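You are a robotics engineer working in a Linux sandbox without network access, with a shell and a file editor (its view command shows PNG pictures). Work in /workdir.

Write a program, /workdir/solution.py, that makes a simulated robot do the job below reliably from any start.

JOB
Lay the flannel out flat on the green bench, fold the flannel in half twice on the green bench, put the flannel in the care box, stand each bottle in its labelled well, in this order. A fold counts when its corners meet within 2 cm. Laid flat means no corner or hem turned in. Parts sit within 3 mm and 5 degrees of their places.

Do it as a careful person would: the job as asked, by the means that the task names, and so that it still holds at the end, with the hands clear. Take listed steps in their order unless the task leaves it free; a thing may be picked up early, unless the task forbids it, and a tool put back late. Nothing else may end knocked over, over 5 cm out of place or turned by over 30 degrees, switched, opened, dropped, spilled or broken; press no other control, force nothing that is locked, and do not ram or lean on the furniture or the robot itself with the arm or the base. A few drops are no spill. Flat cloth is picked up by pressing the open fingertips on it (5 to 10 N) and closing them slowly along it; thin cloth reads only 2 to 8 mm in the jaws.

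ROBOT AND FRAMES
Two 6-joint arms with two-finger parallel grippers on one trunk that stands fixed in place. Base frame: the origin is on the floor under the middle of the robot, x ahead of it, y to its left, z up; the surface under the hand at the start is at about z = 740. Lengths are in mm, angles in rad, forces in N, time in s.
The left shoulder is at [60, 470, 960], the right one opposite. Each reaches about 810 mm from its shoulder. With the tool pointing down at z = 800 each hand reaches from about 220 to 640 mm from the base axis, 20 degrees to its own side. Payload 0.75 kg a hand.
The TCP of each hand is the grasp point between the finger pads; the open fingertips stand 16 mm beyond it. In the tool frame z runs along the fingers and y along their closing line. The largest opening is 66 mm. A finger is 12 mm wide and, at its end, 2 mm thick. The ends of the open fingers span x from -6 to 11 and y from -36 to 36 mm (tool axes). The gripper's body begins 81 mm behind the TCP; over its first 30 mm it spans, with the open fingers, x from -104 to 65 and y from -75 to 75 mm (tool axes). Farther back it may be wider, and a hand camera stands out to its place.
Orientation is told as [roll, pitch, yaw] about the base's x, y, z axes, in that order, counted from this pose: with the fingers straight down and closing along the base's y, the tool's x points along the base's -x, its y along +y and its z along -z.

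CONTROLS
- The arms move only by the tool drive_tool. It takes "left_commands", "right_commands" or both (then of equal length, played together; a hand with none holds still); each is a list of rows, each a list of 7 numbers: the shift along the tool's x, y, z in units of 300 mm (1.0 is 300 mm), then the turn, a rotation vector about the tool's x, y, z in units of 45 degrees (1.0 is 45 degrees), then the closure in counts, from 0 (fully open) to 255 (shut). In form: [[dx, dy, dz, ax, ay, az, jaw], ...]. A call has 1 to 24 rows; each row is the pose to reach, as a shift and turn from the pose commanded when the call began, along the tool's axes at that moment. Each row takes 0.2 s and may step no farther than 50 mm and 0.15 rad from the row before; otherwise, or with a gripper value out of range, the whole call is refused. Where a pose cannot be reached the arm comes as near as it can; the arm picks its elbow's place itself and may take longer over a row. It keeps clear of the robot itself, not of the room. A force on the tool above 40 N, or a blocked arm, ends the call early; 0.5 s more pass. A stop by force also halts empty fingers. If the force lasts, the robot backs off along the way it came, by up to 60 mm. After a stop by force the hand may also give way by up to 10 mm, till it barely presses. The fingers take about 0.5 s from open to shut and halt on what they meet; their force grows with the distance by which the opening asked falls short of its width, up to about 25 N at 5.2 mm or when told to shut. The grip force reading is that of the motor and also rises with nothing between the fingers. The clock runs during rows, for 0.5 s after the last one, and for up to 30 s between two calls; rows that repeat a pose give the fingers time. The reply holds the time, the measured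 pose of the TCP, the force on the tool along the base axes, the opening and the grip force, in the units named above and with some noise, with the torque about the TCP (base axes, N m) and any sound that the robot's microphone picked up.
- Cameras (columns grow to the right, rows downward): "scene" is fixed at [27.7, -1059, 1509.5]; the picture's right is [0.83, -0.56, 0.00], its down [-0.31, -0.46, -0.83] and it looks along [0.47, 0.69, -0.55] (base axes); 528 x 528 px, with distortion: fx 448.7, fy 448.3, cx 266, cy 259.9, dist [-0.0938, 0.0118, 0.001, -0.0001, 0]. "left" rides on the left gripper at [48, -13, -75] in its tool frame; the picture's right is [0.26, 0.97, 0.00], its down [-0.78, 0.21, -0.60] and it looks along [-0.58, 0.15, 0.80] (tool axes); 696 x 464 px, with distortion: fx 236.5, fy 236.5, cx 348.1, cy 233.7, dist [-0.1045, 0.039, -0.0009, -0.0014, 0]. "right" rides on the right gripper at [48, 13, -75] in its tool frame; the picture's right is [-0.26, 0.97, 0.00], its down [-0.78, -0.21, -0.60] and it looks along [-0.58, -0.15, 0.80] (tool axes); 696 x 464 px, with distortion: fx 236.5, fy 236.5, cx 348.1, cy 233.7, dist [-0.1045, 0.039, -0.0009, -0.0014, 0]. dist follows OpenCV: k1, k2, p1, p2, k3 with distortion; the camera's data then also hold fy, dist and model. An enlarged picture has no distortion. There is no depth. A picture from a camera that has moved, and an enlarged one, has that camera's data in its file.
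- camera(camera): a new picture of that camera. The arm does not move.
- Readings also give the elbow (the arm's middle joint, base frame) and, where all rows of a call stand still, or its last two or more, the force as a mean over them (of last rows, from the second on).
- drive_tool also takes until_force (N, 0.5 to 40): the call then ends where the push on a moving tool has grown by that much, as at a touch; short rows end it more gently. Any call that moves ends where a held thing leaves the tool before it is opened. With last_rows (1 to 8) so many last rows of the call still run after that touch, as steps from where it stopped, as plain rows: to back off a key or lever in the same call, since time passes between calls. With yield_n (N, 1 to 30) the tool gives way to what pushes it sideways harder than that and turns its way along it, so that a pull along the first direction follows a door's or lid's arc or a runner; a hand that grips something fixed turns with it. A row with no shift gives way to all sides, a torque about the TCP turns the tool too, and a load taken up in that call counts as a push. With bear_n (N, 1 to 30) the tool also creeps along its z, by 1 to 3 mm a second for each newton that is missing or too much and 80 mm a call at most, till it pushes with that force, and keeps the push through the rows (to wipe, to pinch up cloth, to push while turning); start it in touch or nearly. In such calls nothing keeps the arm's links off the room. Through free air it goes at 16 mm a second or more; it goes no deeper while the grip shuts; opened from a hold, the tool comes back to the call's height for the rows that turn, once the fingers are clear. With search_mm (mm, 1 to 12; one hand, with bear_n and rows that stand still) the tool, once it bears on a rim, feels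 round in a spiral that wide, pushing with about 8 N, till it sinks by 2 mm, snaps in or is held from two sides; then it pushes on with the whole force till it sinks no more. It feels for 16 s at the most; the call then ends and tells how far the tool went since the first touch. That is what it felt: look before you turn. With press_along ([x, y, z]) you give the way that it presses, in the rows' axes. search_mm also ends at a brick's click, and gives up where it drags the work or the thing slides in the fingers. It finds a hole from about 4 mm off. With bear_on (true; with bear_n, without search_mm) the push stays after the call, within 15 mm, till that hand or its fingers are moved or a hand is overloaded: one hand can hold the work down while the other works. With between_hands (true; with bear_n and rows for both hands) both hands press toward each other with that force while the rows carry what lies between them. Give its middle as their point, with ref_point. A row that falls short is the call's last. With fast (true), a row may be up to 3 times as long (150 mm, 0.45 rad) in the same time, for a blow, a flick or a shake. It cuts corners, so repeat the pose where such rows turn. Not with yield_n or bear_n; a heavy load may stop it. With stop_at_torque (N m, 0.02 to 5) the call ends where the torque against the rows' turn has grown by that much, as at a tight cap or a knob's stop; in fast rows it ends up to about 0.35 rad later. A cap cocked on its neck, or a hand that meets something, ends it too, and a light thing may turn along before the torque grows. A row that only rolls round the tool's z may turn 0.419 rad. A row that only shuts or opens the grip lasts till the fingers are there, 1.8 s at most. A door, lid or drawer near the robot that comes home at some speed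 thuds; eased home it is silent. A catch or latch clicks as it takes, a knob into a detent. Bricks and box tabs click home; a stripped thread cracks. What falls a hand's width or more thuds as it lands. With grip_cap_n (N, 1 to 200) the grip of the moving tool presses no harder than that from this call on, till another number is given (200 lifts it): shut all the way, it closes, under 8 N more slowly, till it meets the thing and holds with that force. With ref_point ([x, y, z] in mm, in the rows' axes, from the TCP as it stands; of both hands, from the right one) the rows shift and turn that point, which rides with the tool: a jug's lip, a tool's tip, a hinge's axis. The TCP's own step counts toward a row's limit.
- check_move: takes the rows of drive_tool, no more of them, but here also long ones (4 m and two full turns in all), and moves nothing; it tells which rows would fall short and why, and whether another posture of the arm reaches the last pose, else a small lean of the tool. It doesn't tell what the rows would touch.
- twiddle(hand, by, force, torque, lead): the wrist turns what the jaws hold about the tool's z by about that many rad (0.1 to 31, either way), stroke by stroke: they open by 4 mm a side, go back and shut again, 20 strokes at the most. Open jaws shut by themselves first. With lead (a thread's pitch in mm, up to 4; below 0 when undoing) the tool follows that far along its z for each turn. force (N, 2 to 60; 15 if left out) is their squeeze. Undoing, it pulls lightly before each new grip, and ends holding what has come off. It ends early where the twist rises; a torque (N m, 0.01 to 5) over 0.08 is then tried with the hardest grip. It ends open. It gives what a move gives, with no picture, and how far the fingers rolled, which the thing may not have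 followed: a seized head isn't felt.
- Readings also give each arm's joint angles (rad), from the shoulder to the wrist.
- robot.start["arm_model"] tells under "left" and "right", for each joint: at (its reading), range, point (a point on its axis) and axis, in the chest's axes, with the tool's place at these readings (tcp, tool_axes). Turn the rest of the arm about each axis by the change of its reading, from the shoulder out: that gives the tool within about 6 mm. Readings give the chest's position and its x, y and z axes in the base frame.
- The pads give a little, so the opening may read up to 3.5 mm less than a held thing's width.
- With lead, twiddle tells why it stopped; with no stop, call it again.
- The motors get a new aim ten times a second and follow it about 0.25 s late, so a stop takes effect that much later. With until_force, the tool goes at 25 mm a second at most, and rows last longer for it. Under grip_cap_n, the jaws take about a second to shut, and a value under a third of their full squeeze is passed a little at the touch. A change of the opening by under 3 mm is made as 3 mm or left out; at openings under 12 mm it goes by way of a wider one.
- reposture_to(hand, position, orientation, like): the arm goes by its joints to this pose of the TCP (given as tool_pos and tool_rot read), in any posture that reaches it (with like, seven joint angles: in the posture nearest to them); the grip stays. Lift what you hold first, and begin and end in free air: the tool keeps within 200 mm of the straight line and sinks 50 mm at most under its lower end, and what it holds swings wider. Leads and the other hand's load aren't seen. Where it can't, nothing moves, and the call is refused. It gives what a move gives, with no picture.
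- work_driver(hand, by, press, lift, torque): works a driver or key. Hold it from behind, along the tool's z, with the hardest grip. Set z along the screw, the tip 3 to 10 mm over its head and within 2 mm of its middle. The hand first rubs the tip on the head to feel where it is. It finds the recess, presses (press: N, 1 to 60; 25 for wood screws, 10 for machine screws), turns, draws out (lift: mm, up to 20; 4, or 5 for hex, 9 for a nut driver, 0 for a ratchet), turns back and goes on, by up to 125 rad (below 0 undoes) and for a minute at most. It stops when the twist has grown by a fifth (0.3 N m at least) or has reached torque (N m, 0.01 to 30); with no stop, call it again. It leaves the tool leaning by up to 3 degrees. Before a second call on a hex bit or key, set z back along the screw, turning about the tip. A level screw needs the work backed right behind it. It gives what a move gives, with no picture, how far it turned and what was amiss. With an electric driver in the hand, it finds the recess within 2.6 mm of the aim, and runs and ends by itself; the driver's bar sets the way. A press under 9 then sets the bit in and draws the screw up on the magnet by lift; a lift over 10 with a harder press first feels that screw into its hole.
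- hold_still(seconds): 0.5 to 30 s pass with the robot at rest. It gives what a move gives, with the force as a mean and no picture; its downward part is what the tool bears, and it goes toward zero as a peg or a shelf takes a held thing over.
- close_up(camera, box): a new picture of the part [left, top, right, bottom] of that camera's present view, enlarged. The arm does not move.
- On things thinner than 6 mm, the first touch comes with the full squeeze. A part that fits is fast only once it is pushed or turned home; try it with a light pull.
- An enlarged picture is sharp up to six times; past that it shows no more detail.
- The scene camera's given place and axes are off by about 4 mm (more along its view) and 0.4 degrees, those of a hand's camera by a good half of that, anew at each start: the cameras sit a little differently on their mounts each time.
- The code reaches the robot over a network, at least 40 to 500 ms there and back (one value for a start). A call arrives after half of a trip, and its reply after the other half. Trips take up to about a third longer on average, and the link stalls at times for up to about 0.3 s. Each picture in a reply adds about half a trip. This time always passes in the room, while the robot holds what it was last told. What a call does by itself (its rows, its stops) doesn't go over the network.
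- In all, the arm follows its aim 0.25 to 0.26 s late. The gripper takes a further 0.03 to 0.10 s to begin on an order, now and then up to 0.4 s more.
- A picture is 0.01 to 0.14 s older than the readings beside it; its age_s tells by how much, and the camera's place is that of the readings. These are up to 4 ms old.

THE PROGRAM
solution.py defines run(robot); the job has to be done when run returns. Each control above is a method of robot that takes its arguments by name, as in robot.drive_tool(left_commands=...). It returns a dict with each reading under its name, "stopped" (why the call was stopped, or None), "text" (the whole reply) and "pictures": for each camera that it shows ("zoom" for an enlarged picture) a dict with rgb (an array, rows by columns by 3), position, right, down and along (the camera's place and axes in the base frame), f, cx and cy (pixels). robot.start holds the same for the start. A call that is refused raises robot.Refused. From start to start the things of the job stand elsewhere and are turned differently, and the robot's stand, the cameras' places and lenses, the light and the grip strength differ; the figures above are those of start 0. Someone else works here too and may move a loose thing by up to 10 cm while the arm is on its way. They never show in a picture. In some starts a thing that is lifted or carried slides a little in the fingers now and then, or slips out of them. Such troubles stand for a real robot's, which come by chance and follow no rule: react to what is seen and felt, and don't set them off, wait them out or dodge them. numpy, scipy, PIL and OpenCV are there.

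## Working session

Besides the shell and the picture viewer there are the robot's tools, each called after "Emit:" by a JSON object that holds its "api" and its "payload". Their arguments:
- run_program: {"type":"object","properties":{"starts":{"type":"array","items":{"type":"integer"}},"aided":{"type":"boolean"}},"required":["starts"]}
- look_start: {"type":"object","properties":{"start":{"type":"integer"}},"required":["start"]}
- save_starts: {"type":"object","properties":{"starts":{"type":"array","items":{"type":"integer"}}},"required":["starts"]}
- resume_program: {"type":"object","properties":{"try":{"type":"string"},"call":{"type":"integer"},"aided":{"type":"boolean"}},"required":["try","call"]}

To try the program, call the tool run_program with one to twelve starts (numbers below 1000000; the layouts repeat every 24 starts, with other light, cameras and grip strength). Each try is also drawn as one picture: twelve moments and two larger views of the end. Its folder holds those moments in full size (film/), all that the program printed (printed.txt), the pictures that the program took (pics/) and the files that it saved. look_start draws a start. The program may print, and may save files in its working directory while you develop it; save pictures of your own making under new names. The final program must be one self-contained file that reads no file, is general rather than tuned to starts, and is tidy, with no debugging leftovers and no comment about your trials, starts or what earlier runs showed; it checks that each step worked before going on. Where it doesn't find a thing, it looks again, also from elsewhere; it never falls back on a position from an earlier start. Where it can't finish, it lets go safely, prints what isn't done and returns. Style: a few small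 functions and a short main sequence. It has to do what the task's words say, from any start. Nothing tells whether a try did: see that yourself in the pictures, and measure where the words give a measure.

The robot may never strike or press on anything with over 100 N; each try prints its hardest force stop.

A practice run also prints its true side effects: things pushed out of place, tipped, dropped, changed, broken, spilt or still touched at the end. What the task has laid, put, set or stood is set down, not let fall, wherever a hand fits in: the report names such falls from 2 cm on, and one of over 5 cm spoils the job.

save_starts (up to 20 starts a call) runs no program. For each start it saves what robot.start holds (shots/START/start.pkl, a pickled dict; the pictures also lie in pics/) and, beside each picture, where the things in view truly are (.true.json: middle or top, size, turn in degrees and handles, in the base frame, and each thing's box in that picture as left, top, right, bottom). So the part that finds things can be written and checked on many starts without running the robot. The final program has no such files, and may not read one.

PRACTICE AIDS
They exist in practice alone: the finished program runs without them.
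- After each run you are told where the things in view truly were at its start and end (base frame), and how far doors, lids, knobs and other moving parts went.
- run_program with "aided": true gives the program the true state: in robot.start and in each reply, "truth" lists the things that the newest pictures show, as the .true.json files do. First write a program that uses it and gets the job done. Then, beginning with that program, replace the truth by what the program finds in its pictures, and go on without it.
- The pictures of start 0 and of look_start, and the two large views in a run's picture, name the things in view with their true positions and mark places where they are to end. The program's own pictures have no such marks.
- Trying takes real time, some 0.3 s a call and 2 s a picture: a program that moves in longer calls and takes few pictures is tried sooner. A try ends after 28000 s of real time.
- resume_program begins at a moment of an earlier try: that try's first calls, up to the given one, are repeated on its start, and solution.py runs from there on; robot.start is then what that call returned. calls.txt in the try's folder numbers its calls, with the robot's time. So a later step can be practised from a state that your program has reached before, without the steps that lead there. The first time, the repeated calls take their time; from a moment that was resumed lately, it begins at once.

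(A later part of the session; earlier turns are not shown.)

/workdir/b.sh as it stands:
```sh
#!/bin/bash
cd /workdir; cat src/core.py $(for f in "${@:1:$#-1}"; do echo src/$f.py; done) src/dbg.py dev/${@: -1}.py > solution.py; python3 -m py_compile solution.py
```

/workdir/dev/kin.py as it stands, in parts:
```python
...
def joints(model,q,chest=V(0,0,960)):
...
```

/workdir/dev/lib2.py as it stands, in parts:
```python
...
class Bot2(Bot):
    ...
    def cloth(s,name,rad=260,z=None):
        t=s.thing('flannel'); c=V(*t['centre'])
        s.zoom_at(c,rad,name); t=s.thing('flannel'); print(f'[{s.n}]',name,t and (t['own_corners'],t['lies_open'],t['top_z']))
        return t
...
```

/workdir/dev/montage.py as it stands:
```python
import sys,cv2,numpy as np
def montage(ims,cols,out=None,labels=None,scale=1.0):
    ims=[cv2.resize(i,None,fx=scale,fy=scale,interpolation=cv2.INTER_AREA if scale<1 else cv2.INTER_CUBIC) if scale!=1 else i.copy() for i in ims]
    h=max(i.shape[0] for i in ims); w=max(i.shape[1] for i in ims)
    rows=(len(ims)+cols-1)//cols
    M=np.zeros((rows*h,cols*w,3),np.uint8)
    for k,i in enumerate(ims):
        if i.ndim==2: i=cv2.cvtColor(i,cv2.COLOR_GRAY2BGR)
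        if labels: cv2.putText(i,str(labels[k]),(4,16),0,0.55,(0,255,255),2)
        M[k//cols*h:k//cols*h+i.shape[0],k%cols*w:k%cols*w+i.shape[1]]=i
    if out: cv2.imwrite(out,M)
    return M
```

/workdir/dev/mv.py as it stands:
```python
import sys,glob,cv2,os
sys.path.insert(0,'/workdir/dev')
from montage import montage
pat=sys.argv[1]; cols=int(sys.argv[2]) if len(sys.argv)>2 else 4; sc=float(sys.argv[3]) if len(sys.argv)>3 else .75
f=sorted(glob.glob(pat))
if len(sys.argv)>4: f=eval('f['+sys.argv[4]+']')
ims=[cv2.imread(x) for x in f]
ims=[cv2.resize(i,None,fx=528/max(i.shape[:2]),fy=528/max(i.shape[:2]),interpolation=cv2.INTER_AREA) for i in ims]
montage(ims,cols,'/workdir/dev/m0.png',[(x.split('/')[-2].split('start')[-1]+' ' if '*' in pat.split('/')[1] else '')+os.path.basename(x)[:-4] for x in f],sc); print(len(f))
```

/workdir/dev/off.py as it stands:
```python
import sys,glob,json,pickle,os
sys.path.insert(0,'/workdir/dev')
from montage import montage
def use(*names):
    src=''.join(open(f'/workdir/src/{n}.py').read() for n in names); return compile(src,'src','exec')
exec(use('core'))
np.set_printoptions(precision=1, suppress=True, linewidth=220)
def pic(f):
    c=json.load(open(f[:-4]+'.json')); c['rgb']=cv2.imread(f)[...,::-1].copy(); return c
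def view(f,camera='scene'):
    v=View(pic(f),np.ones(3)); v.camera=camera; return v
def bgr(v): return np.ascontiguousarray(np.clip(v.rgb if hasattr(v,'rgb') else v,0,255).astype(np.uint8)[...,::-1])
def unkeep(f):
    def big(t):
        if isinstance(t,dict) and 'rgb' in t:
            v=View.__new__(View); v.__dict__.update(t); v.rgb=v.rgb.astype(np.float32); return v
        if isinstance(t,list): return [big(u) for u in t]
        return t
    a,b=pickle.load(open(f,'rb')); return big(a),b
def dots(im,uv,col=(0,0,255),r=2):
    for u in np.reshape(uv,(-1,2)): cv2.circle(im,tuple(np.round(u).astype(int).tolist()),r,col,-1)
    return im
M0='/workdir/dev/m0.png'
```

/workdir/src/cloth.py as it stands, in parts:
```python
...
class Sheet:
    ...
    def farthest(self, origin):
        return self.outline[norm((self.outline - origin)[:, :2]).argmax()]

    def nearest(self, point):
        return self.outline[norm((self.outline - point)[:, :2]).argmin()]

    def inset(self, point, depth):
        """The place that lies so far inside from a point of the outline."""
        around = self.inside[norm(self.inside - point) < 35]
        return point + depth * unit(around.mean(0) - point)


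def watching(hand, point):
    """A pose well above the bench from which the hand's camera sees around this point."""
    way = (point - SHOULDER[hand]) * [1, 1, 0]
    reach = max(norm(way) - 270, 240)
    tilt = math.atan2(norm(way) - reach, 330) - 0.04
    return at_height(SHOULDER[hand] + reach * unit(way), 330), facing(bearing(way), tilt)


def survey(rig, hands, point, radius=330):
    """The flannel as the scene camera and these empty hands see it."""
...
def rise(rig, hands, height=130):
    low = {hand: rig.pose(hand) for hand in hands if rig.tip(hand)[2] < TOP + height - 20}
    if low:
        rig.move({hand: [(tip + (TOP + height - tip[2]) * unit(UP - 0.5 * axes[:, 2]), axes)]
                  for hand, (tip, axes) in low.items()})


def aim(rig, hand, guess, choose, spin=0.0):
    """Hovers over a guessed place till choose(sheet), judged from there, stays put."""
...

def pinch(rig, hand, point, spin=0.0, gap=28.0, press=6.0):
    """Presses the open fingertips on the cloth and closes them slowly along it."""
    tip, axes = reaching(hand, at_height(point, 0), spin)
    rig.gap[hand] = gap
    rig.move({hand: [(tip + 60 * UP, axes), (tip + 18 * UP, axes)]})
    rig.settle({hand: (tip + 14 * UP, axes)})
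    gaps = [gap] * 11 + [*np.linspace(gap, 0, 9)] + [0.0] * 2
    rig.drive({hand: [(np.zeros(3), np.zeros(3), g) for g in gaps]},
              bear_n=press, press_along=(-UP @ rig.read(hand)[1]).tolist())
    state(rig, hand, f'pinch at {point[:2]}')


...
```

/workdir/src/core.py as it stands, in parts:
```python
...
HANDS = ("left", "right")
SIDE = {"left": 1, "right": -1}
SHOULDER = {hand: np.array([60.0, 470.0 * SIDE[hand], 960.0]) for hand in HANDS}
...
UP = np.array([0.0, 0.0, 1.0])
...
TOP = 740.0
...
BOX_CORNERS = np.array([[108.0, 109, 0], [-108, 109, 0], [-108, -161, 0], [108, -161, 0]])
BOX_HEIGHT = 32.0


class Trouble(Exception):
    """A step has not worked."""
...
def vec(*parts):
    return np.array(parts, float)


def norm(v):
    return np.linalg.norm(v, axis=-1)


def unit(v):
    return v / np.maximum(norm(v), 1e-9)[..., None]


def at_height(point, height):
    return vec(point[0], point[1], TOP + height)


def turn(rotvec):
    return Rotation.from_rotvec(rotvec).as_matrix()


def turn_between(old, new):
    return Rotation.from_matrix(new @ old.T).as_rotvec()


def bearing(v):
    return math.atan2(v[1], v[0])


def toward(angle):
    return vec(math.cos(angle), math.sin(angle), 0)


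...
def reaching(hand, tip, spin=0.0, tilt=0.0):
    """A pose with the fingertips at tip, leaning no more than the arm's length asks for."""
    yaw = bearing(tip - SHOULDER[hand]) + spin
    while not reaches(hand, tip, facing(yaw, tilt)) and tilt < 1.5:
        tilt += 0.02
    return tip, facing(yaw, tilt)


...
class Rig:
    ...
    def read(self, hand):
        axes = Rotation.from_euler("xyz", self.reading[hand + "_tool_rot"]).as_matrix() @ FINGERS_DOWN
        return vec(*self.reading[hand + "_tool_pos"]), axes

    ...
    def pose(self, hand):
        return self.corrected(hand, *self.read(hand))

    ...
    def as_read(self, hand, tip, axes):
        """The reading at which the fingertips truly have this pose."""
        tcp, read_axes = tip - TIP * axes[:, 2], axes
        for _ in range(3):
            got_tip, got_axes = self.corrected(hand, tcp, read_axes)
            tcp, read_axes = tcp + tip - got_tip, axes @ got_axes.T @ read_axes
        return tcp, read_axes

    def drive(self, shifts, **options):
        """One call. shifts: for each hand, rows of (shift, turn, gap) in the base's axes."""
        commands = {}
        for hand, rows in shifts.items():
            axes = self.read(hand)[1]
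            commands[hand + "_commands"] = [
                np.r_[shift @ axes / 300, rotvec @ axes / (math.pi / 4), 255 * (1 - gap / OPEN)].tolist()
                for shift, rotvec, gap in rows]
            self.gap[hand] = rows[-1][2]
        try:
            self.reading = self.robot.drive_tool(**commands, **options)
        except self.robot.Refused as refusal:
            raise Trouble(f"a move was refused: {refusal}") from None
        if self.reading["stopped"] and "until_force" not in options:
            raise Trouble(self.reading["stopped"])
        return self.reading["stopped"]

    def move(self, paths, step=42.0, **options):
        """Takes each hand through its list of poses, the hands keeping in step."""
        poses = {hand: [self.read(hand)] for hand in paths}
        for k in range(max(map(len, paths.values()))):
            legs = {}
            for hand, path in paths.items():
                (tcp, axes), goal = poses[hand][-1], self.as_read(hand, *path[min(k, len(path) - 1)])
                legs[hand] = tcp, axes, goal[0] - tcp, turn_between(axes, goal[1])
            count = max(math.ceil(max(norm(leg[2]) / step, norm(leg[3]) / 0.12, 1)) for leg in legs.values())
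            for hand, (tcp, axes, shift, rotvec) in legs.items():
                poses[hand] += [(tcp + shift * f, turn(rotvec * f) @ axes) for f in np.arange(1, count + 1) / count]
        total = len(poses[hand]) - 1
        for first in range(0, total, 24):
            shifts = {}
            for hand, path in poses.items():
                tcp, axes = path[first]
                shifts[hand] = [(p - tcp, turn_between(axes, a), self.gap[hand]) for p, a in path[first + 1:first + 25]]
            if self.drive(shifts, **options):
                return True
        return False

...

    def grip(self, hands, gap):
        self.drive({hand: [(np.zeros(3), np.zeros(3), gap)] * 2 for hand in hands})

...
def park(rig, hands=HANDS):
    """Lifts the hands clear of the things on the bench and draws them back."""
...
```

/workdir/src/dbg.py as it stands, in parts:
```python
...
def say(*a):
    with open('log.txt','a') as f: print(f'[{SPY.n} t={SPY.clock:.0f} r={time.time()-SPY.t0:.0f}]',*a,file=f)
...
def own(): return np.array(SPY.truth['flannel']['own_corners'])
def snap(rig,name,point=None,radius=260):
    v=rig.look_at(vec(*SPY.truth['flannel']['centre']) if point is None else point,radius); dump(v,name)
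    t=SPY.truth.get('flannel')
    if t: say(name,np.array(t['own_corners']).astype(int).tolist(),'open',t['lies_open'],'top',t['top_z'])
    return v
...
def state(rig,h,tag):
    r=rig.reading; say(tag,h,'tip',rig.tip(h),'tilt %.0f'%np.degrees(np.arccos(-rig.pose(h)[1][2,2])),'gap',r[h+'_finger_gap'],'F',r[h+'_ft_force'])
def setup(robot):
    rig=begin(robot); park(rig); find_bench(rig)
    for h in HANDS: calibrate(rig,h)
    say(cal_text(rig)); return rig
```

Emit:
{"api": "resume_program", "payload": {"try": "008_start2", "call": 124, "aided": true}}

```text
start 2: the program ran to its end; ended at 241 s after 27 calls; force stops 0; side effects: none; picture: runs/009_start2/film.png
truly, at the start (base frame, mm): flannel middle [394.0, 102.0, 763.0], its own corners [[455.0, 103.0, 741.0], [478.0, 40.0, 763.0], [357.0, 38.0, 741.0], [364.0, 232.0, 741.0]], 24% lying open; green bench top [498.0, -130.0, 740.0], turned -90.0 degrees; care box top [368.0, -394.0, 744.0], turned -90.0 degrees; polish bottle middle [616.0, -368.0, 791.0], turned 53.0 degrees; oil bottle middle [696.0, -484.0, 785.0], turned -8.0 degrees; care box middle [368.0, -420.0, 756.0], turned -90.0 degrees
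truly, at the end (base frame, mm): flannel middle [414.0, 202.0, 748.0], its own corners [[447.0, 13.0, 743.0], [402.0, 183.0, 751.0], [487.0, 363.0, 741.0], [461.0, 199.0, 741.0]], 38% lying open; green bench top [498.0, -130.0, 740.0], turned -90.0 degrees; care box top [368.0, -394.0, 744.0], turned -90.0 degrees; polish bottle middle [616.0, -368.0, 791.0], turned 53.0 degrees; oil bottle middle [696.0, -484.0, 785.0], turned -8.0 degrees; care box middle [368.0, -420.0, 756.0], turned -90.0 degrees
```

```bash
cd /workdir; cat runs/009_start2/log.txt | cut -c1-170; python3 dev/mv.py "runs/009_start2/v*.jpg" 3 0.9
```

```text
[4 t=213 r=4] a [[454, 21, 742], [400, 190, 749], [488, 365, 741], [457, 209, 741]] open 0.38 top 771.0
[12 t=224 r=14] hover [453.3  39.  741. ] left tip [451.6  38.8 754. ] tilt 0 gap 27.9 F [9.5, -9.7, -5.7]
[12 t=224 r=14] hover left tip [451.6  38.8 754. ] tilt 0 gap 27.9 F [9.5, -9.7, -5.7]
[14 t=227 r=18] g28 left tip [455.8  34.5 742. ] tilt 1 gap 27.9 F [-11.9, 13.6, 9.2]
[16 t=230 r=23] g22 left tip [459.3  33.2 742.2] tilt 2 gap 20.4 F [-13.3, 15.6, 7.8]
[18 t=232 r=28] g16 left tip [460.7  33.2 742.1] tilt 2 gap 14.4 F [1.2, -2.1, 10.7]
[20 t=234 r=33] g10 left tip [461.4  33.8 742.1] tilt 2 gap 8.7 F [-10.9, 13.1, 8.2]
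[22 t=237 r=40] g4 left tip [461.2  32.1 742.1] tilt 3 gap 3.9 F [-3.3, 5.2, 9.0]
[24 t=239 r=44] g0 left tip [461.1  32.4 742.1] tilt 2 gap 0.0 F [-10.8, 13.2, 8.6]
[26 t=241 r=48] up left tip [446.6  47.6 750.4] tilt 3 gap 0.0 F [2.6, -2.9, -6.6]
9
```

View /workdir/dev/m0.png

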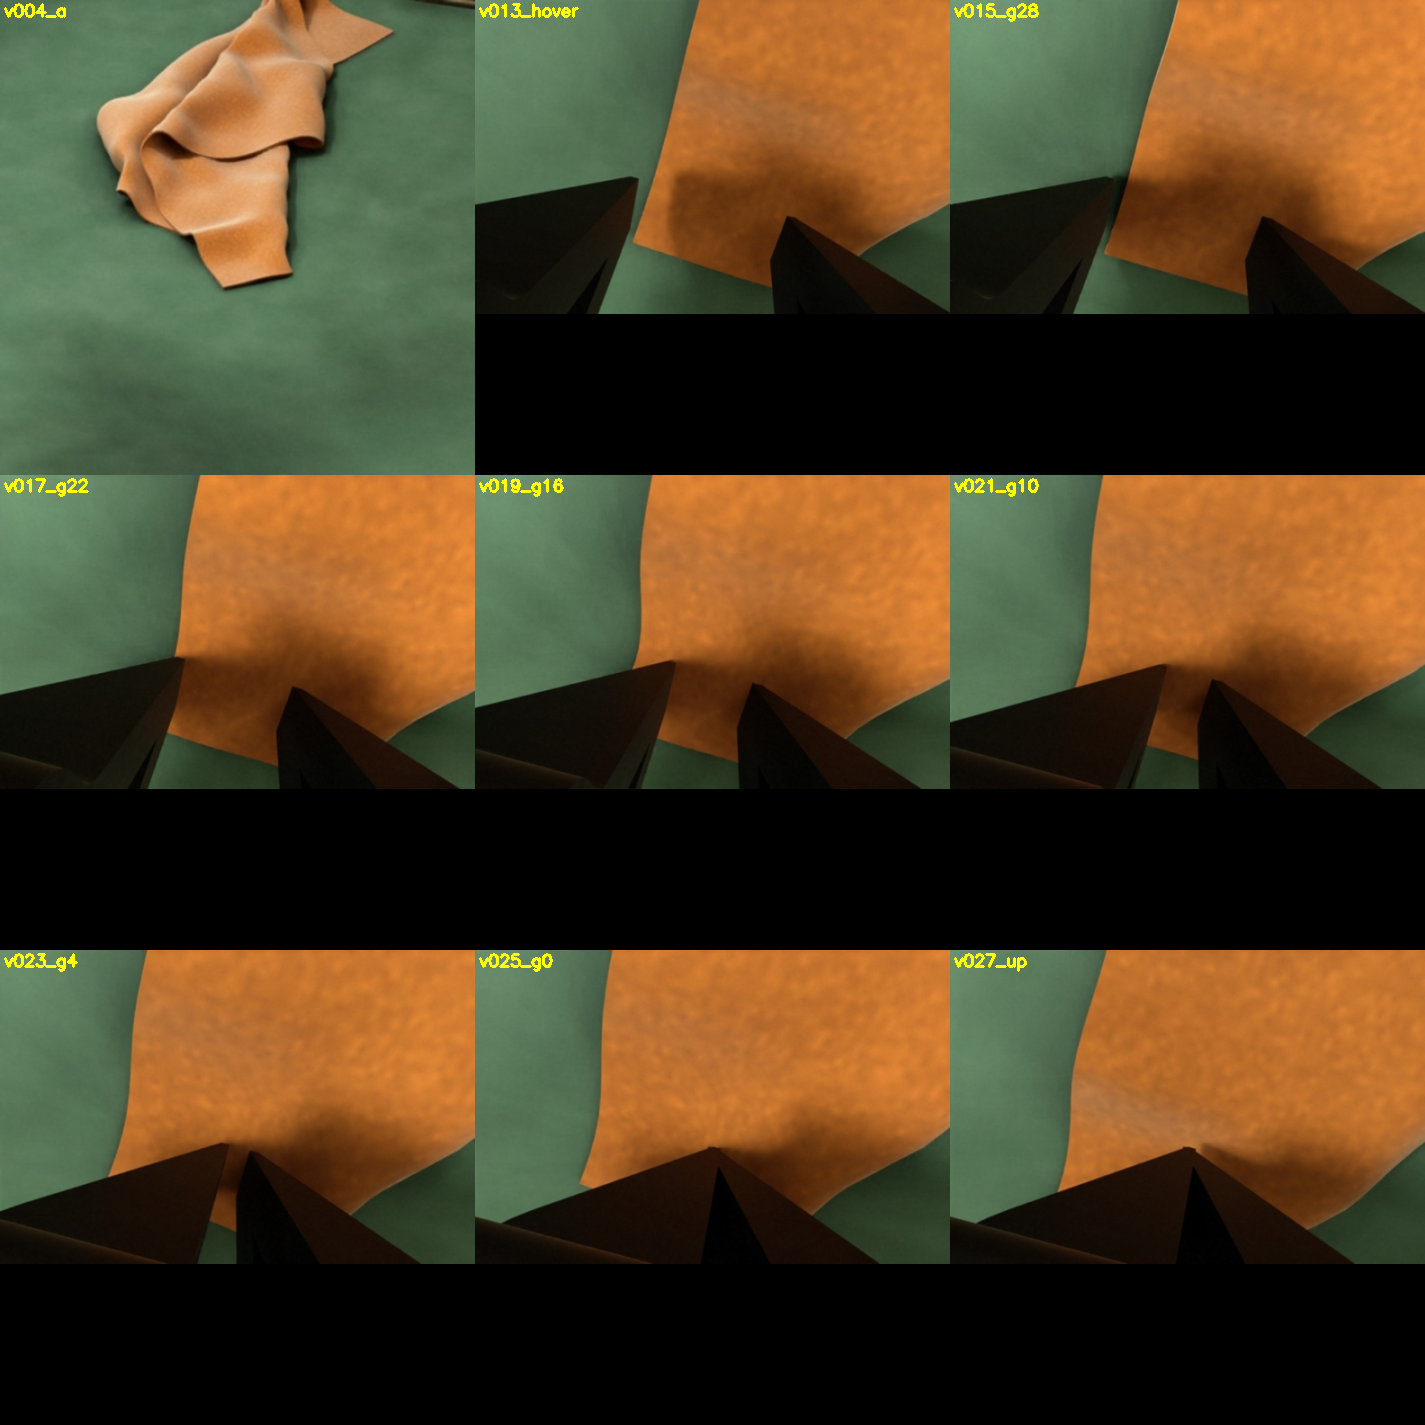

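```bash
cd /workdir; python3 - <<'E'
s=open('src/core.py').read()
a=s.index("    def move(self, paths"); b=s.index("    def grip(self")
s=s[:a]+'''    def move(self, paths, step=42.0, ease=1, **options):
        """Takes each hand through its list of poses, the hands keeping in step.

        Speed changes are spread over ease rows; five rows keep a hanging cloth from swinging."""
        poses = {hand: [self.read(hand)] for hand in paths}
        for k in range(max(map(len, paths.values()))):
            legs = {}
            for hand, path in paths.items():
                (tcp, axes), goal = poses[hand][-1], self.as_read(hand, *path[min(k, len(path) - 1)])
                legs[hand] = tcp, axes, goal[0] - tcp, turn_between(axes, goal[1])
            count = max(math.ceil(max(norm(leg[2]) / step, norm(leg[3]) / 0.12, 1)) for leg in legs.values())
            for hand, (tcp, axes, shift, rotvec) in legs.items():
                poses[hand] += [(tcp + shift * f, turn(rotvec * f) @ axes) for f in np.arange(1, count + 1) / count]
        total = len(poses[hand]) - 1
        size = math.ceil(total / math.ceil(total / (25 - ease)))
        for first in range(0, total, size):
            shifts = {}
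            for hand, path in poses.items():
                tcp, axes = path[first]
                rows = np.array([np.r_[p - tcp, turn_between(axes, a)] for p, a in path[first:first + size + 1]])
                rows = np.pad(rows, ((ease - 1, ease - 1), (0, 0)), "edge")
                rows = [rows[k:k + ease].mean(0) for k in range(1, len(rows) - ease + 1)]
                shifts[hand] = [(row[:3], row[3:], self.gap[hand]) for row in rows]
            if self.drive(shifts, **options):
                return True
        return False

    def settle(self, goals, within=1.5, angle=0.012):
        """Brings the hands to these poses, making up for the sag and friction of the joints."""
        for _ in range(5):
            off = {hand: [goal] for hand, goal in goals.items()
                   if norm(goal[0] - self.tip(hand)) > within or norm(turn_between(self.pose(hand)[1], goal[1])) > angle}
            if not off:
                break
            self.move(off)

'''+s[b:]
s=s.replace('''    def drive(self, shifts, **options):''','''    def drive(self, shifts, may_stop=False, **options):''').replace('''if self.reading["stopped"] and "until_force" not in options:''','''if self.reading["stopped"] and not may_stop:''')
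s=s.replace("BOX_HEIGHT = 32.0\n","BOX_HEIGHT = 32.0\nCLOTH = 300.0\n")
open('src/core.py','w').write(s)

s=open('src/cloth.py').read()
a=s.index("    def inset(self"); b=s.index("def watching")
s=s[:a]+'''    def grip_near(self, hand, point, gap, margin=5.0):
        """The place nearest to a point at which both open fingertips stand on the cloth."""
        depth = cv2.distanceTransform(self.mask.astype(np.uint8), cv2.DIST_L2, 5) * self.CELL
        places = self.inside[norm(self.inside - point) < 90]
        ahead = toward(bearing(point - SHOULDER[hand]))
        ends = [a * ahead + b * np.cross(UP, ahead) for a in (-6, 6) for b in (-gap / 2 - 2, 0, gap / 2 + 2)]
        cells = np.round((places[:, None] + ends - self.points[0, 0])[..., :2] / self.CELL).astype(int)
        cells = np.clip(cells, 0, np.array(depth.shape) - 1)
        short = np.maximum(margin - depth[cells[..., 0], cells[..., 1]], 0).sum(1)
        return places[(norm(places - point) + 4 * short).argmin()]

    def side_corner(self, held):
        """The point of the hem that stands out most beside the line from the held corner to the tail."""
        across = np.cross(UP, unit((self.farthest(held) - held) * [1, 1, 0]))
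        reach = norm(self.outline - held)
        out = np.abs((self.outline - held) @ across)
        return self.outline[(out + 0.5 * np.minimum(reach, 0.95 * CLOTH) - np.maximum(reach - 1.1 * CLOTH, 0)).argmax()]


'''+s[b:]
a=s.index("def pinch(")
s=s[:a]+'''def pinch(rig, hand, point, gap, press=6.0):
    """Presses the open fingertips on the cloth and closes them slowly along it; tells whether they hold."""
    tip, axes = reaching(hand, at_height(point, 0))
    tip = tip - 4 * toward(bearing(tip - SHOULDER[hand]))  # pressing spreads the arm by about that much
    rig.gap[hand] = gap
    rig.move({hand: [(tip + 60 * UP, axes), (tip + 18 * UP, axes)]})
    rig.settle({hand: (tip + 12 * UP, axes)})
    gaps = [gap] * 11 + [*np.linspace(gap, 0, 9)] + [0.0] * 2
    if rig.drive({hand: [(np.zeros(3), np.zeros(3), g) for g in gaps]}, may_stop=True,
                 bear_n=press, press_along=(-UP @ rig.read(hand)[1]).tolist()):
        rig.drive({hand: [(np.zeros(3), np.zeros(3), 0.0)] * 3}, may_stop=True)
    state(rig, hand, f'pinch at {point[:2]} roll {np.degrees(rig.pose(hand)[1][2,1]):.1f} d {np.sort(norm((own()-point)[:,:2]))[:2]}')
    return rig.reading[hand + "_finger_gap"] > 0.6


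def take(rig, hand, guess, choose):
    """Pinches the cloth by the point of its outline that choose(sheet) picks."""
    for gap, margin in ((28, 5), (36, 8), (44, 10)):
        guess = aim(rig, hand, guess, lambda sheet: sheet.grip_near(hand, choose(sheet), gap, margin))
        if pinch(rig, hand, guess, gap):
            return
        let_go(rig, [hand])
    raise Trouble("the fingers do not get hold of the flannel")


def let_go(rig, hands, gap=30.0):
    rig.drive({hand: [(np.zeros(3), np.zeros(3), g) for g in np.linspace(4, gap, 5)] for hand in hands})
    rise(rig, hands)


def carry(rig, tracks, step=30.0):
    """Moves the fingertips smoothly along these tracks."""
    rig.move({hand: [reaching(hand, point) for point in track] for hand, track in tracks.items()}, step, ease=5)


def trail(rig, hand, start, way):
    """Lets the flannel hang from one hand over start, then draws it out on the bench along way."""
    here = rig.tip(hand)
    carry(rig, {hand: [at_height(here + 0.4 * (start - here), 330), at_height(start - 60 * way, 445)]})
    rig.robot.hold_still(seconds=3)
    snap(rig, 'hang', at_height(start, 220), 280)
    carry(rig, {hand: [at_height(start + along * way, height) for along, height in ((50, 375), (240, 205), (430, 40))]}, 32)


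def lay(rig, end, way, span, low=8.0):
    """Lets the flannel hang between the hands, then draws it out on the bench till the held line is at end."""
    across = np.cross(UP, way)
    across *= np.sign(across @ (rig.tip("left") - rig.tip("right"))) * span / 2
    start = end - (CLOTH + 70) * way
    middle, line = (rig.tip("left") + rig.tip("right")) / 2, (rig.tip("left") - rig.tip("right")) * [0.5, 0.5, 0]
    line *= min(1, span / 2 / norm(line))
    ups = [(at_height(middle, 40), line), (at_height((middle + start) / 2, 250), (line + across) / 2),
           (at_height(start, CLOTH + 25), across)]
    carry(rig, {hand: [point + SIDE[hand] * half for point, half in ups] for hand in HANDS})
    rig.settle({hand: reaching(hand, ups[-1][0] + SIDE[hand] * across) for hand in HANDS}, 5, 0.1)
    rig.robot.hold_still(seconds=2)
    snap(rig, 'hang2', at_height(start, 160), 280)
    downs = [at_height(end - back * way, height) for back, height in ((CLOTH - 10, CLOTH - 40), (140, 120), (0, low))]
    carry(rig, {hand: [point + SIDE[hand] * across for point in downs] for hand in HANDS}, 26)
'''
open('src/cloth.py','w').write(s)
E
cat > dev/e7.py <<'E'
def run(robot):
    rig=setup(robot); X=vec(1,0,0)
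    try:
        start=vec(rig.bench[0]*.5+150,rig.bench[1]*.7+30,TOP); way=vec(0,1,0)
        end=vec(max(rig.bench[0]+25,580),max(rig.bench[1]+45,10),TOP)
        sheet=survey(rig,HANDS,start+200*way); park(rig,['right'])
        origin=sheet.middle
        for k in range(3):
            tip=sheet.farthest(origin); origin=tip+150*unit(origin-tip)
            take(rig,'left',tip,lambda s:s.farthest(origin))
            trail(rig,'left',start,way); origin=rig.tip('left')
            sheet=survey(rig,['right'],start+120*way); snap(rig,'kite'); L=norm(sheet.farthest(origin)-origin)
            say('length %.0f'%L,'tail dists',np.sort(norm((own()-sheet.farthest(origin))[:,:2]))[:2],'held',np.sort(norm(own()-origin)))
            if L>335: break
            let_go(rig,['left']); park(rig,['right'])
        q=sheet.side_corner(origin); say('side',q,norm(q-origin))
        take(rig,'right',q,lambda s:s.nearest(q))
        lay(rig,end+vec(-30,40,0),X,norm(rig.tip('left')-rig.tip('right')),30)
        let_go(rig,['right']); sheet=survey(rig,['right'],end+vec(-180,40,0)); snap(rig,'laid1'); say('area %.2f'%(sheet.area/CLOTH**2))
        tail=lambda s:s.farthest(rig.tip('left')+vec(900,-300,0))
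        take(rig,'right',tail(sheet),tail)
        lay(rig,end,X,CLOTH-45)
        let_go(rig,HANDS); sheet=survey(rig,HANDS,end-130*X); park(rig); snap(rig,'laid2'); say('area %.2f'%(sheet.area/CLOTH**2))
    except Trouble as t: say('TROUBLE',t)
E
./b.sh cloth e7
```

```text
(no output)
```

Emit:
{"api": "run_program", "payload": {"starts": [0,4,9,14,2,19,5,12], "aided": true}}

```text
start 0: the program ran to its end; ended at 286 s after 189 calls; force stops 0; side effects: none; picture: runs/010_start0/film.png
truly, at the start (base frame, mm): flannel middle [448.0, 121.0, 763.0], its own corners [[504.0, 111.0, 741.0], [465.0, 24.0, 741.0], [409.0, 71.0, 741.0], [458.0, 191.0, 766.0]], 17% lying open; green bench top [498.0, -180.0, 740.0], turned -90.0 degrees; care box top [368.0, -444.0, 744.0], turned -90.0 degrees; polish bottle middle [713.0, -410.0, 791.0], turned 87.0 degrees; oil bottle middle [665.0, -357.0, 785.0], turned 58.0 degrees; care box middle [368.0, -470.0, 756.0], turned -90.0 degrees
truly, at the end (base frame, mm): flannel middle [380.0, 185.0, 750.0], its own corners [[509.0, 138.0, 741.0], [408.0, 33.0, 741.0], [411.0, 176.0, 741.0], [417.0, 348.0, 765.0]], 49% lying open; green bench top [498.0, -180.0, 740.0], turned -90.0 degrees; care box top [368.0, -444.0, 744.0], turned -90.0 degrees; polish bottle middle [713.0, -410.0, 791.0], turned 87.0 degrees; oil bottle middle [665.0, -357.0, 785.0], turned 58.0 degrees; blue plug middle [416.0, 490.0, 747.0], turned -90.0 degrees

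start 4: the program ran to its end; ended at 324 s after 187 calls; force stops 0; side effects: none; picture: runs/010_start4/film.png
truly, at the start (base frame, mm): flannel middle [460.0, 199.0, 765.0], its own corners [[501.0, 184.0, 741.0], [438.0, 103.0, 741.0], [414.0, 166.0, 742.0], [473.0, 348.0, 742.0]], 24% lying open; green bench top [498.0, -80.0, 740.0], turned -90.0 degrees; care box top [368.0, -344.0, 744.0], turned -90.0 degrees; polish bottle middle [630.0, -526.0, 791.0], turned 46.0 degrees; oil bottle middle [573.0, -292.0, 785.0], turned -140.0 degrees; care box middle [368.0, -370.0, 756.0], turned -90.0 degrees
truly, at the end (base frame, mm): flannel middle [499.0, -3.0, 747.0], its own corners [[335.0, -121.0, 741.0], [412.0, 114.0, 741.0], [605.0, 133.0, 741.0], [552.0, -117.0, 742.0]], 58% lying open; green bench top [498.0, -80.0, 740.0], turned -90.0 degrees; care box top [368.0, -344.0, 744.0], turned -90.0 degrees; polish bottle middle [630.0, -526.0, 791.0], turned 46.0 degrees; oil bottle middle [573.0, -292.0, 785.0], turned -140.0 degrees; blue plug middle [416.0, 590.0, 747.0], turned -90.0 degrees; blue lead middle [299.0, 650.0, 743.0]; blue plug middle [416.0, 710.0, 747.0], turned -90.0 degrees; white plug middle [409.0, 759.0, 746.0], turned -90.0 degrees; saddle middle [408.0, -880.0, 747.0], turned -95.0 degrees; height wheel middle [363.0, -945.0, 744.0], turned -90.0 degrees

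start 9: the program ran to its end; ended at 222 s after 167 calls; force stops 0; side effects: none; picture: runs/010_start9/film.png
truly, at the start (base frame, mm): flannel middle [495.0, 362.0, 763.0], its own corners [[532.0, 371.0, 741.0], [522.0, 273.0, 741.0], [460.0, 315.0, 741.0], [452.0, 494.0, 742.0]], 25% lying open; green bench top [598.0, 20.0, 740.0], turned -90.0 degrees; care box top [468.0, -244.0, 744.0], turned -90.0 degrees; polish bottle middle [709.0, -231.0, 791.0], turned 159.0 degrees; oil bottle middle [734.0, -336.0, 785.0], turned 10.0 degrees; saddle middle [508.0, -780.0, 747.0], turned -95.0 degrees; height wheel middle [463.0, -845.0, 744.0], turned -90.0 degrees; saddle middle [558.0, -780.0, 747.0], turned -91.0 degrees; tailpiece middle [573.0, -835.0, 747.0], turned -92.0 degrees; saddle middle [608.0, -780.0, 747.0], turned -87.0 degrees; bridge bar middle [573.0, -895.0, 745.0], turned -88.0 degrees; saddle middle [658.0, -780.0, 747.0], turned -83.0 degrees
truly, at the end (base frame, mm): flannel middle [362.0, -8.0, 750.0], its own corners [[277.0, -8.0, 743.0], [321.0, 119.0, 741.0], [300.0, 21.0, 744.0], [321.0, -9.0, 745.0]], 33% lying open; green bench top [598.0, 20.0, 740.0], turned -90.0 degrees; care box top [468.0, -244.0, 744.0], turned -90.0 degrees; polish bottle middle [709.0, -231.0, 791.0], turned 159.0 degrees; oil bottle middle [734.0, -336.0, 785.0], turned 10.0 degrees; care box middle [468.0, -270.0, 756.0], turned -90.0 degrees

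start 14: the program ran to its end; ended at 347 s after 178 calls; force stops 0; side effects: none; picture: runs/010_start14/film.png
truly, at the start (base frame, mm): flannel middle [449.0, 288.0, 760.0], its own corners [[500.0, 277.0, 741.0], [446.0, 199.0, 741.0], [367.0, 279.0, 749.0], [436.0, 430.0, 741.0]], 23% lying open; green bench top [548.0, 20.0, 740.0], turned -90.0 degrees; care box top [418.0, -244.0, 744.0], turned -90.0 degrees; polish bottle middle [581.0, -433.0, 791.0], turned -155.0 degrees; oil bottle middle [648.0, -292.0, 785.0], turned 88.0 degrees; saddle middle [458.0, -780.0, 747.0], turned -95.0 degrees; height wheel middle [413.0, -845.0, 744.0], turned -90.0 degrees; saddle middle [508.0, -780.0, 747.0], turned -91.0 degrees; tailpiece middle [523.0, -835.0, 747.0], turned -92.0 degrees; saddle middle [558.0, -780.0, 747.0], turned -87.0 degrees; bridge bar middle [523.0, -895.0, 745.0], turned -88.0 degrees; saddle middle [608.0, -780.0, 747.0], turned -83.0 degrees
truly, at the end (base frame, mm): flannel middle [423.0, -32.0, 749.0], its own corners [[329.0, -23.0, 743.0], [271.0, -44.0, 745.0], [569.0, -60.0, 767.0], [489.0, -84.0, 755.0]], 41% lying open; green bench top [548.0, 20.0, 740.0], turned -90.0 degrees; care box top [418.0, -244.0, 744.0], turned -90.0 degrees; polish bottle middle [581.0, -433.0, 791.0], turned -155.0 degrees; oil bottle middle [648.0, -292.0, 785.0], turned 88.0 degrees; care box middle [418.0, -270.0, 756.0], turned -90.0 degrees; blue plug middle [466.0, 690.0, 747.0], turned -90.0 degrees

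start 2: the program ran to its end; ended at 367 s after 202 calls; force stops 0; side effects: none; picture: runs/010_start2/film.png
truly, at the start (base frame, mm): flannel middle [394.0, 102.0, 763.0], its own corners [[455.0, 103.0, 741.0], [478.0, 40.0, 763.0], [357.0, 38.0, 741.0], [364.0, 232.0, 741.0]], 24% lying open; green bench top [498.0, -130.0, 740.0], turned -90.0 degrees; care box top [368.0, -394.0, 744.0], turned -90.0 degrees; polish bottle middle [616.0, -368.0, 791.0], turned 53.0 degrees; oil bottle middle [696.0, -484.0, 785.0], turned -8.0 degrees; care box middle [368.0, -420.0, 756.0], turned -90.0 degrees
truly, at the end (base frame, mm): flannel middle [437.0, -94.0, 747.0], its own corners [[379.0, -121.0, 754.0], [589.0, -124.0, 761.0], [340.0, -100.0, 744.0], [340.0, -78.0, 741.0]], 45% lying open; green bench top [498.0, -130.0, 740.0], turned -90.0 degrees; care box top [368.0, -394.0, 744.0], turned -90.0 degrees; polish bottle middle [616.0, -368.0, 791.0], turned 53.0 degrees; oil bottle middle [696.0, -484.0, 785.0], turned -8.0 degrees; blue plug middle [416.0, 540.0, 747.0], turned -90.0 degrees; blue lead middle [299.0, 600.0, 743.0]; care box middle [368.0, -420.0, 756.0], turned -90.0 degrees; blue plug middle [416.0, 660.0, 747.0], turned -90.0 degrees; white plug middle [410.0, 709.0, 746.0], turned -90.0 degrees

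start 19: the program ran to its end; ended at 240 s after 143 calls; force stops 0; side effects: ck flannel is still touched; picture: runs/010_start19/film.png
truly, at the start (base frame, mm): flannel middle [453.0, 261.0, 764.0], its own corners [[490.0, 243.0, 741.0], [412.0, 181.0, 741.0], [406.0, 224.0, 741.0], [419.0, 387.0, 769.0]], 22% lying open; green bench top [548.0, -30.0, 740.0], turned -90.0 degrees; care box top [418.0, -294.0, 744.0], turned -90.0 degrees; polish bottle middle [687.0, -327.0, 791.0], turned 180.0 degrees; oil bottle middle [577.0, -341.0, 785.0], turned -72.0 degrees; saddle middle [458.0, -830.0, 747.0], turned -95.0 degrees; height wheel middle [413.0, -895.0, 744.0], turned -90.0 degrees; saddle middle [508.0, -830.0, 747.0], turned -91.0 degrees; tailpiece middle [523.0, -885.0, 747.0], turned -92.0 degrees; saddle middle [558.0, -830.0, 747.0], turned -87.0 degrees; bridge bar middle [523.0, -945.0, 745.0], turned -88.0 degrees; saddle middle [608.0, -830.0, 747.0], turned -83.0 degrees
truly, at the end (base frame, mm): flannel middle [254.0, 66.0, 918.0], its own corners [[200.0, 77.0, 943.0], [204.0, 161.0, 834.0], [240.0, -57.0, 780.0], [264.0, -84.0, 1033.0]], 24% lying open; green bench top [548.0, -30.0, 740.0], turned -90.0 degrees; care box top [418.0, -294.0, 744.0], turned -90.0 degrees; polish bottle middle [687.0, -327.0, 791.0], turned 180.0 degrees; oil bottle middle [577.0, -341.0, 785.0], turned -72.0 degrees

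start 5: the program ran to its end; ended at 160 s after 97 calls; force stops 0; side effects: none; picture: runs/010_start5/film.png
truly, at the start (base frame, mm): flannel middle [389.0, 224.0, 762.0], its own corners [[458.0, 216.0, 741.0], [446.0, 133.0, 750.0], [367.0, 173.0, 741.0], [372.0, 380.0, 750.0]], 28% lying open; green bench top [548.0, -30.0, 740.0], turned -90.0 degrees; care box top [418.0, -294.0, 744.0], turned -90.0 degrees; polish bottle middle [599.0, -290.0, 791.0], turned -104.0 degrees; oil bottle middle [685.0, -476.0, 785.0], turned -107.0 degrees; saddle middle [458.0, -830.0, 747.0], turned -95.0 degrees; saddle middle [508.0, -830.0, 747.0], turned -91.0 degrees; tailpiece middle [523.0, -885.0, 747.0], turned -92.0 degrees; saddle middle [558.0, -830.0, 747.0], turned -87.0 degrees; bridge bar middle [523.0, -945.0, 745.0], turned -88.0 degrees; saddle middle [608.0, -830.0, 747.0], turned -83.0 degrees; wooden thumb rest middle [628.0, -915.0, 748.0], turned -90.0 degrees
truly, at the end (base frame, mm): flannel middle [408.0, 337.0, 755.0], its own corners [[432.0, 273.0, 741.0], [450.0, 452.0, 741.0], [409.0, 245.0, 746.0], [519.0, 209.0, 753.0]], 27% lying open; green bench top [548.0, -30.0, 740.0], turned -90.0 degrees; care box top [418.0, -294.0, 744.0], turned -90.0 degrees; polish bottle middle [599.0, -290.0, 791.0], turned -104.0 degrees; oil bottle middle [685.0, -476.0, 785.0], turned -107.0 degrees; blue plug middle [466.0, 640.0, 747.0], turned -90.0 degrees

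start 12: the program ran to its end; ended at 271 s after 160 calls; force stops 0; side effects: ck flannel is still touched; picture: runs/010_start12/film.png
truly, at the start (base frame, mm): flannel middle [478.0, 189.0, 765.0], its own corners [[521.0, 176.0, 741.0], [460.0, 90.0, 741.0], [436.0, 146.0, 742.0], [483.0, 332.0, 741.0]], 24% lying open; green bench top [498.0, -80.0, 740.0], turned -90.0 degrees; care box top [368.0, -344.0, 744.0], turned -90.0 degrees; polish bottle middle [622.0, -233.0, 791.0], turned 86.0 degrees; oil bottle middle [704.0, -268.0, 785.0], turned 151.0 degrees; saddle middle [408.0, -880.0, 747.0], turned -95.0 degrees; height wheel middle [363.0, -945.0, 744.0], turned -90.0 degrees; saddle middle [458.0, -880.0, 747.0], turned -91.0 degrees; saddle middle [508.0, -880.0, 747.0], turned -87.0 degrees; tailpiece middle [473.0, -935.0, 747.0], turned -92.0 degrees; saddle middle [558.0, -880.0, 747.0], turned -83.0 degrees; bridge bar middle [473.0, -995.0, 745.0], turned -88.0 degrees
truly, at the end (base frame, mm): flannel middle [188.0, 39.0, 939.0], its own corners [[171.0, -46.0, 1061.0], [189.0, 140.0, 1059.0], [257.0, 169.0, 801.0], [198.0, -99.0, 790.0]], 12% lying open; green bench top [498.0, -80.0, 740.0], turned -90.0 degrees; care box top [368.0, -344.0, 744.0], turned -90.0 degrees; polish bottle middle [622.0, -233.0, 791.0], turned 86.0 degrees; oil bottle middle [704.0, -268.0, 785.0], turned 151.0 degrees
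```

```bash
cd /workdir; for s in 0 4 9 14 2 19 5 12; do echo == $s; grep -E "pinch|length|TROUBLE|STOP|side" runs/010_start$s/log.txt | sed -E 's/ t=[0-9]+ r=[0-9]+//; s/ F \[.*//; s/ +/ /g; s/\.[0-9]\]/]/g; s/; the commanded.*//' | cut -c1-130; done; python3 - <<'E'
exec(open('/workdir/dev/off.py').read())
ims=[];L=[]
for s in (0,4,9,14,2,19,12):
    f=sorted(glob.glob(f'runs/010_start{s}/v*.jpg')); k=max(i for i,x in enumerate(f) if 'kite' in x); f=f[k:k+5]
    ims+=[cv2.imread(x) for x in f]+[np.zeros((528,528,3),np.uint8)]*(5-len(f)); L+=[f'{s} '+os.path.basename(x) for x in f]+['']*(5-len(f))
montage(ims,5,M0,L,0.45)
E
```

```text
== 0
[70] pinch at [416.5 198] roll 0.2 d [ 38.2 123] left tip [414.3 199.7 744. ] tilt 0 gap 6.6
[81] length 273 tail dists [ 26.1 115. ] held [ 41. 136.9 166.7 269. ]
[90] STOP stopped in row 19 (left hand): the held thing left the tool
[91] pinch at [434.5 73] roll -0.0 d [27.3 93] left tip [437.2 76.7 745] tilt 1 gap 0.0
[103] pinch at [433. 88] roll 0.1 d [39.4 79] left tip [436.3 89. 745. ] tilt 1 gap 3.8
[113] length 274 tail dists [ 3.1 100] held [ 54.2 165.7 217.3 274]
[122] STOP stopped in row 17 (left hand): the held thing left the tool
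[123] pinch at [373. 75] roll 0.1 d [24.6 82] left tip [372.3 76. 742] tilt 0 gap 0.0
[135] pinch at [371.5 79] roll 0.0 d [30.3 65] left tip [374.3 72.9 742] tilt 3 gap 2.4
[145] length 290 tail dists [ 37.1 145] held [ 24.4 150.9 215.8 292]
[148] side [511. 142.8 741. ] 215.3175777794742
[158] pinch at [494.5 154] roll 0.1 d [22.9 87] right tip [490.7 147.6 756] tilt 61 gap 28.0
[183] pinch at [347.5 310] roll -1.2 d [ 83.3 148] right tip [333.9 246.1 806] tilt 80 gap 28.0
[189] STOP stopped in row 1 (left hand): the arm was blocked (arm near the other arm)
[189] TROUBLE stopped in row 1 (left hand): the arm was blocked (arm near the other arm)
== 4
[71] STOP stopped in row 17 (left hand): the held thing left the tool
[72] pinch at [472.1 126] roll 0.1 d [48.2 61] left tip [472.1 130.1 746] tilt 1 gap 2.5
[82] length 285 tail dists [ 9.6 32] held [ 67.9 164.6 275.2 294]
[98] pinch at [490.1 187] roll -0.2 d [ 95.7 106] left tip [489.6 188.5 744] tilt 1 gap 0.0
[110] pinch at [478.1 189] roll -0.0 d [77.3 92] left tip [482.6 192.2 744] tilt 1 gap 1.9
[120] length 305 tail dists [15.3 67. ] held [ 83. 167.1 250.7 318]
[129] pinch at [419.6 106] roll -0.2 d [18.2 55] left tip [416.2 108. 742] tilt 0 gap 1.7
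[139] length 365 tail dists [ 10.7 104] held [ 22.9 210.7 261.8 375]
[139] side [320.6 96.1 741. ] 315.3528533279683
[149] pinch at [340.1 96] roll 0.0 d [ 95.6 110] right tip [346.6 96.8 744] tilt 14 gap 2.2
[172] pinch at [376.1 36] roll -0.1 d [19. 64] right tip [378.7 38.7 743] tilt 5 gap 1.8
== 9
[71] pinch at [563.1 293] roll 0.1 d [39.2 83. ] left tip [564.8 295.5 743] tilt 1 gap 5.8
[82] length 313 tail dists [ 1. 92] held [ 44.5 200.6 245.1 311]
[91] pinch at [497.1 177] roll -0.1 d [17.6 67] left tip [495.8 177.4 742. ] tilt 1 gap 1.4
[101] length 346 tail dists [ 27.6 116. ] held [ 21. 202.2 244.8 342]
[101] side [395.1 210.6 741. ] 266.8342604873244
[120] pinch at [537.6 360] roll 0.3 d [122.4 157] right tip [508.9 151.4 827] tilt 85 gap 28.0
[148] pinch at [342.6 356] roll -0.5 d [102.6 131] right tip [328.5 268.8 846] tilt 79 gap 27.8
== 14
[67] pinch at [468.1 212] roll -0.1 d [25.9 76] left tip [466.3 213.5 748. ] tilt 1 gap 6.5
[77] length 276 tail dists [ 9. 94] held [ 29.8 173.2 181.8 281]
[89] pinch at [450.1 218] roll -0.0 d [45.2 84] left tip [447.4 216.8 744] tilt 1 gap 6.1
[99] length 266 tail dists [ 6.4 86] held [ 49. 172.2 221.4 267]
[111] pinch at [370.6 236] roll 0.3 d [27.6 77] left tip [371.2 240. 746] tilt 1 gap 2.5
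[121] length 320 tail dists [10.2 60] held [ 56.8 149.6 293.6 326]
[124] side [370.6 186.9 741. ] 286.23829360371127
[133] pinch at [393.1 189] roll 0.1 d [20.6 66] right tip [391.1 186.6 752] tilt 48 gap 28.1
[155] STOP stopped in row 19 (right hand): the held thing left the tool
[156] pinch at [291.1 15] roll -0.1 d [55. 62] right tip [291.5 16. 746] tilt 0 gap 0.0
[168] pinch at [291.1 20] roll -0.0 d [58.3 59] right tip [291.2 23.2 746] tilt 1 gap 0.0
[176] pinch at [297.1 17] roll 0.2 d [51.5 60. ] right tip [293.9 17.4 746] tilt 0 gap 0.0
[178] TROUBLE the fingers do not get hold of the flannel
== 2
[71] pinch at [446.5 39] roll -0.1 d [48.5 73] left tip [445.8 34.1 744] tilt 1 gap 2.4
[81] length 216 tail dists [40.3 60] held [ 53.4 83.8 158.7 194]
[90] pinch at [313. 190] roll -0.0 d [24.5 37] left tip [309.9 191.7 743] tilt 0 gap 2.1
[101] length 309 tail dists [ 6.8 125] held [ 31.4 192. 270.8 312]
[117] pinch at [457. 79] roll 0.2 d [ 27.9 101. ] left tip [459.3 76.9 742] tilt 2 gap 1.8
[127] length 334 tail dists [15.9 76] held [ 24.2 215.5 268.6 325]
[130] side [272.5 118.6 741. ] 276.7093548655541
[140] pinch at [295. 118] roll -0.3 d [88.3 98] right tip [296.9 124.6 745] tilt 16 gap 0.0
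[152] pinch at [292. 123] roll -0.2 d [77.8 98] right tip [296.4 125.8 745] tilt 16 gap 0.0
[164] pinch at [296.5 126] roll 0.1 d [67.2 87] right tip [297.7 133.6 745] tilt 19 gap 2.1
[187] pinch at [334. 21] roll -0.0 d [ 3.7 64] right tip [336. 22.4 744] tilt 1 gap 2.7
== 19
[71] pinch at [451.9 183] roll 0.1 d [41.7 61] left tip [449.7 187.6 745] tilt 0 gap 4.6
[81] length 279 tail dists [ 6.1 152] held [ 36.4 141.4 153. 273]
[97] pinch at [457.9 179] roll 0.1 d [ 18.6 120] left tip [458.2 179. 741] tilt 1 gap 8.4
[107] length 347 tail dists [ 46.4 175] held [ 24.9 204. 288.5 332]
[107] side [331.9 159.9 741. ] 290.01491992076024
[117] pinch at [352.9 170] roll -0.2 d [26.9 90] right tip [353. 167.3 749] tilt 35 gap 27.9
[139] pinch at [280.9 225] roll -0.1 d [57.3 86. ] right tip [277.7 218.9 752] tilt 44 gap 27.9
[143] STOP stopped in row 1 (left hand): the arm was blocked (forearm on the other arm)
[143] TROUBLE stopped in row 1 (left hand): the arm was blocked (forearm on the other arm)
== 5
[74] pinch at [426.8 154] roll 0.0 d [29.1 62] left tip [424.6 150.7 743] tilt 1 gap 4.0
[84] length 241 tail dists [ 9.8 105] held [ 54.4 165.3 187.1 248]
[96] pinch at [486.8 235] roll -0.3 d [28.6 66] left tip [484. 234.8 743] tilt 0 gap 3.5
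[97] STOP stopped in row 5 (left hand): the held thing left the tool
[97] TROUBLE stopped in row 5 (left hand): the held thing left the tool
== 12
[77] pinch at [490.1 112] roll 0.2 d [30.3 63] left tip [494.2 111. 745] tilt 2 gap 4.8
[87] length 281 tail dists [ 5.5 198] held [ 31.9 132. 197.3 282]
[96] pinch at [451.1 140] roll -0.1 d [ 35.4 189] left tip [450.8 143.4 743] tilt 0 gap 0.0
[104] pinch at [455.6 142] roll 0.2 d [ 28.4 185] left tip [457.5 147.1 744. ] tilt 1 gap 0.0
[116] pinch at [464.6 145] roll 0.2 d [ 27.6 181] left tip [467.9 147.2 743] tilt 1 gap 6.1
[126] length 298 tail dists [ 2.2 118] held [ 32.5 176.2 234.6 299]
[139] pinch at [394.1 121] roll -0.0 d [ 20.2 106] left tip [396.5 116.7 743] tilt 2 gap 2.6
[149] length 338 tail dists [ 13.6 132] held [ 14.7 201.4 231.7 336. ]
[149] side [286.1 221.6 741. ] 216.00677076055024
[157] pinch at [310.1 221] roll 0.1 d [ 8.8 102] right tip [308.1 218.8 750] tilt 47 gap 28.1
[160] STOP stopped in row 1 (left hand): the arm was blocked (hand on the other arm)
[160] TROUBLE stopped in row 1 (left hand): the arm was blocked (hand on the other arm)
```

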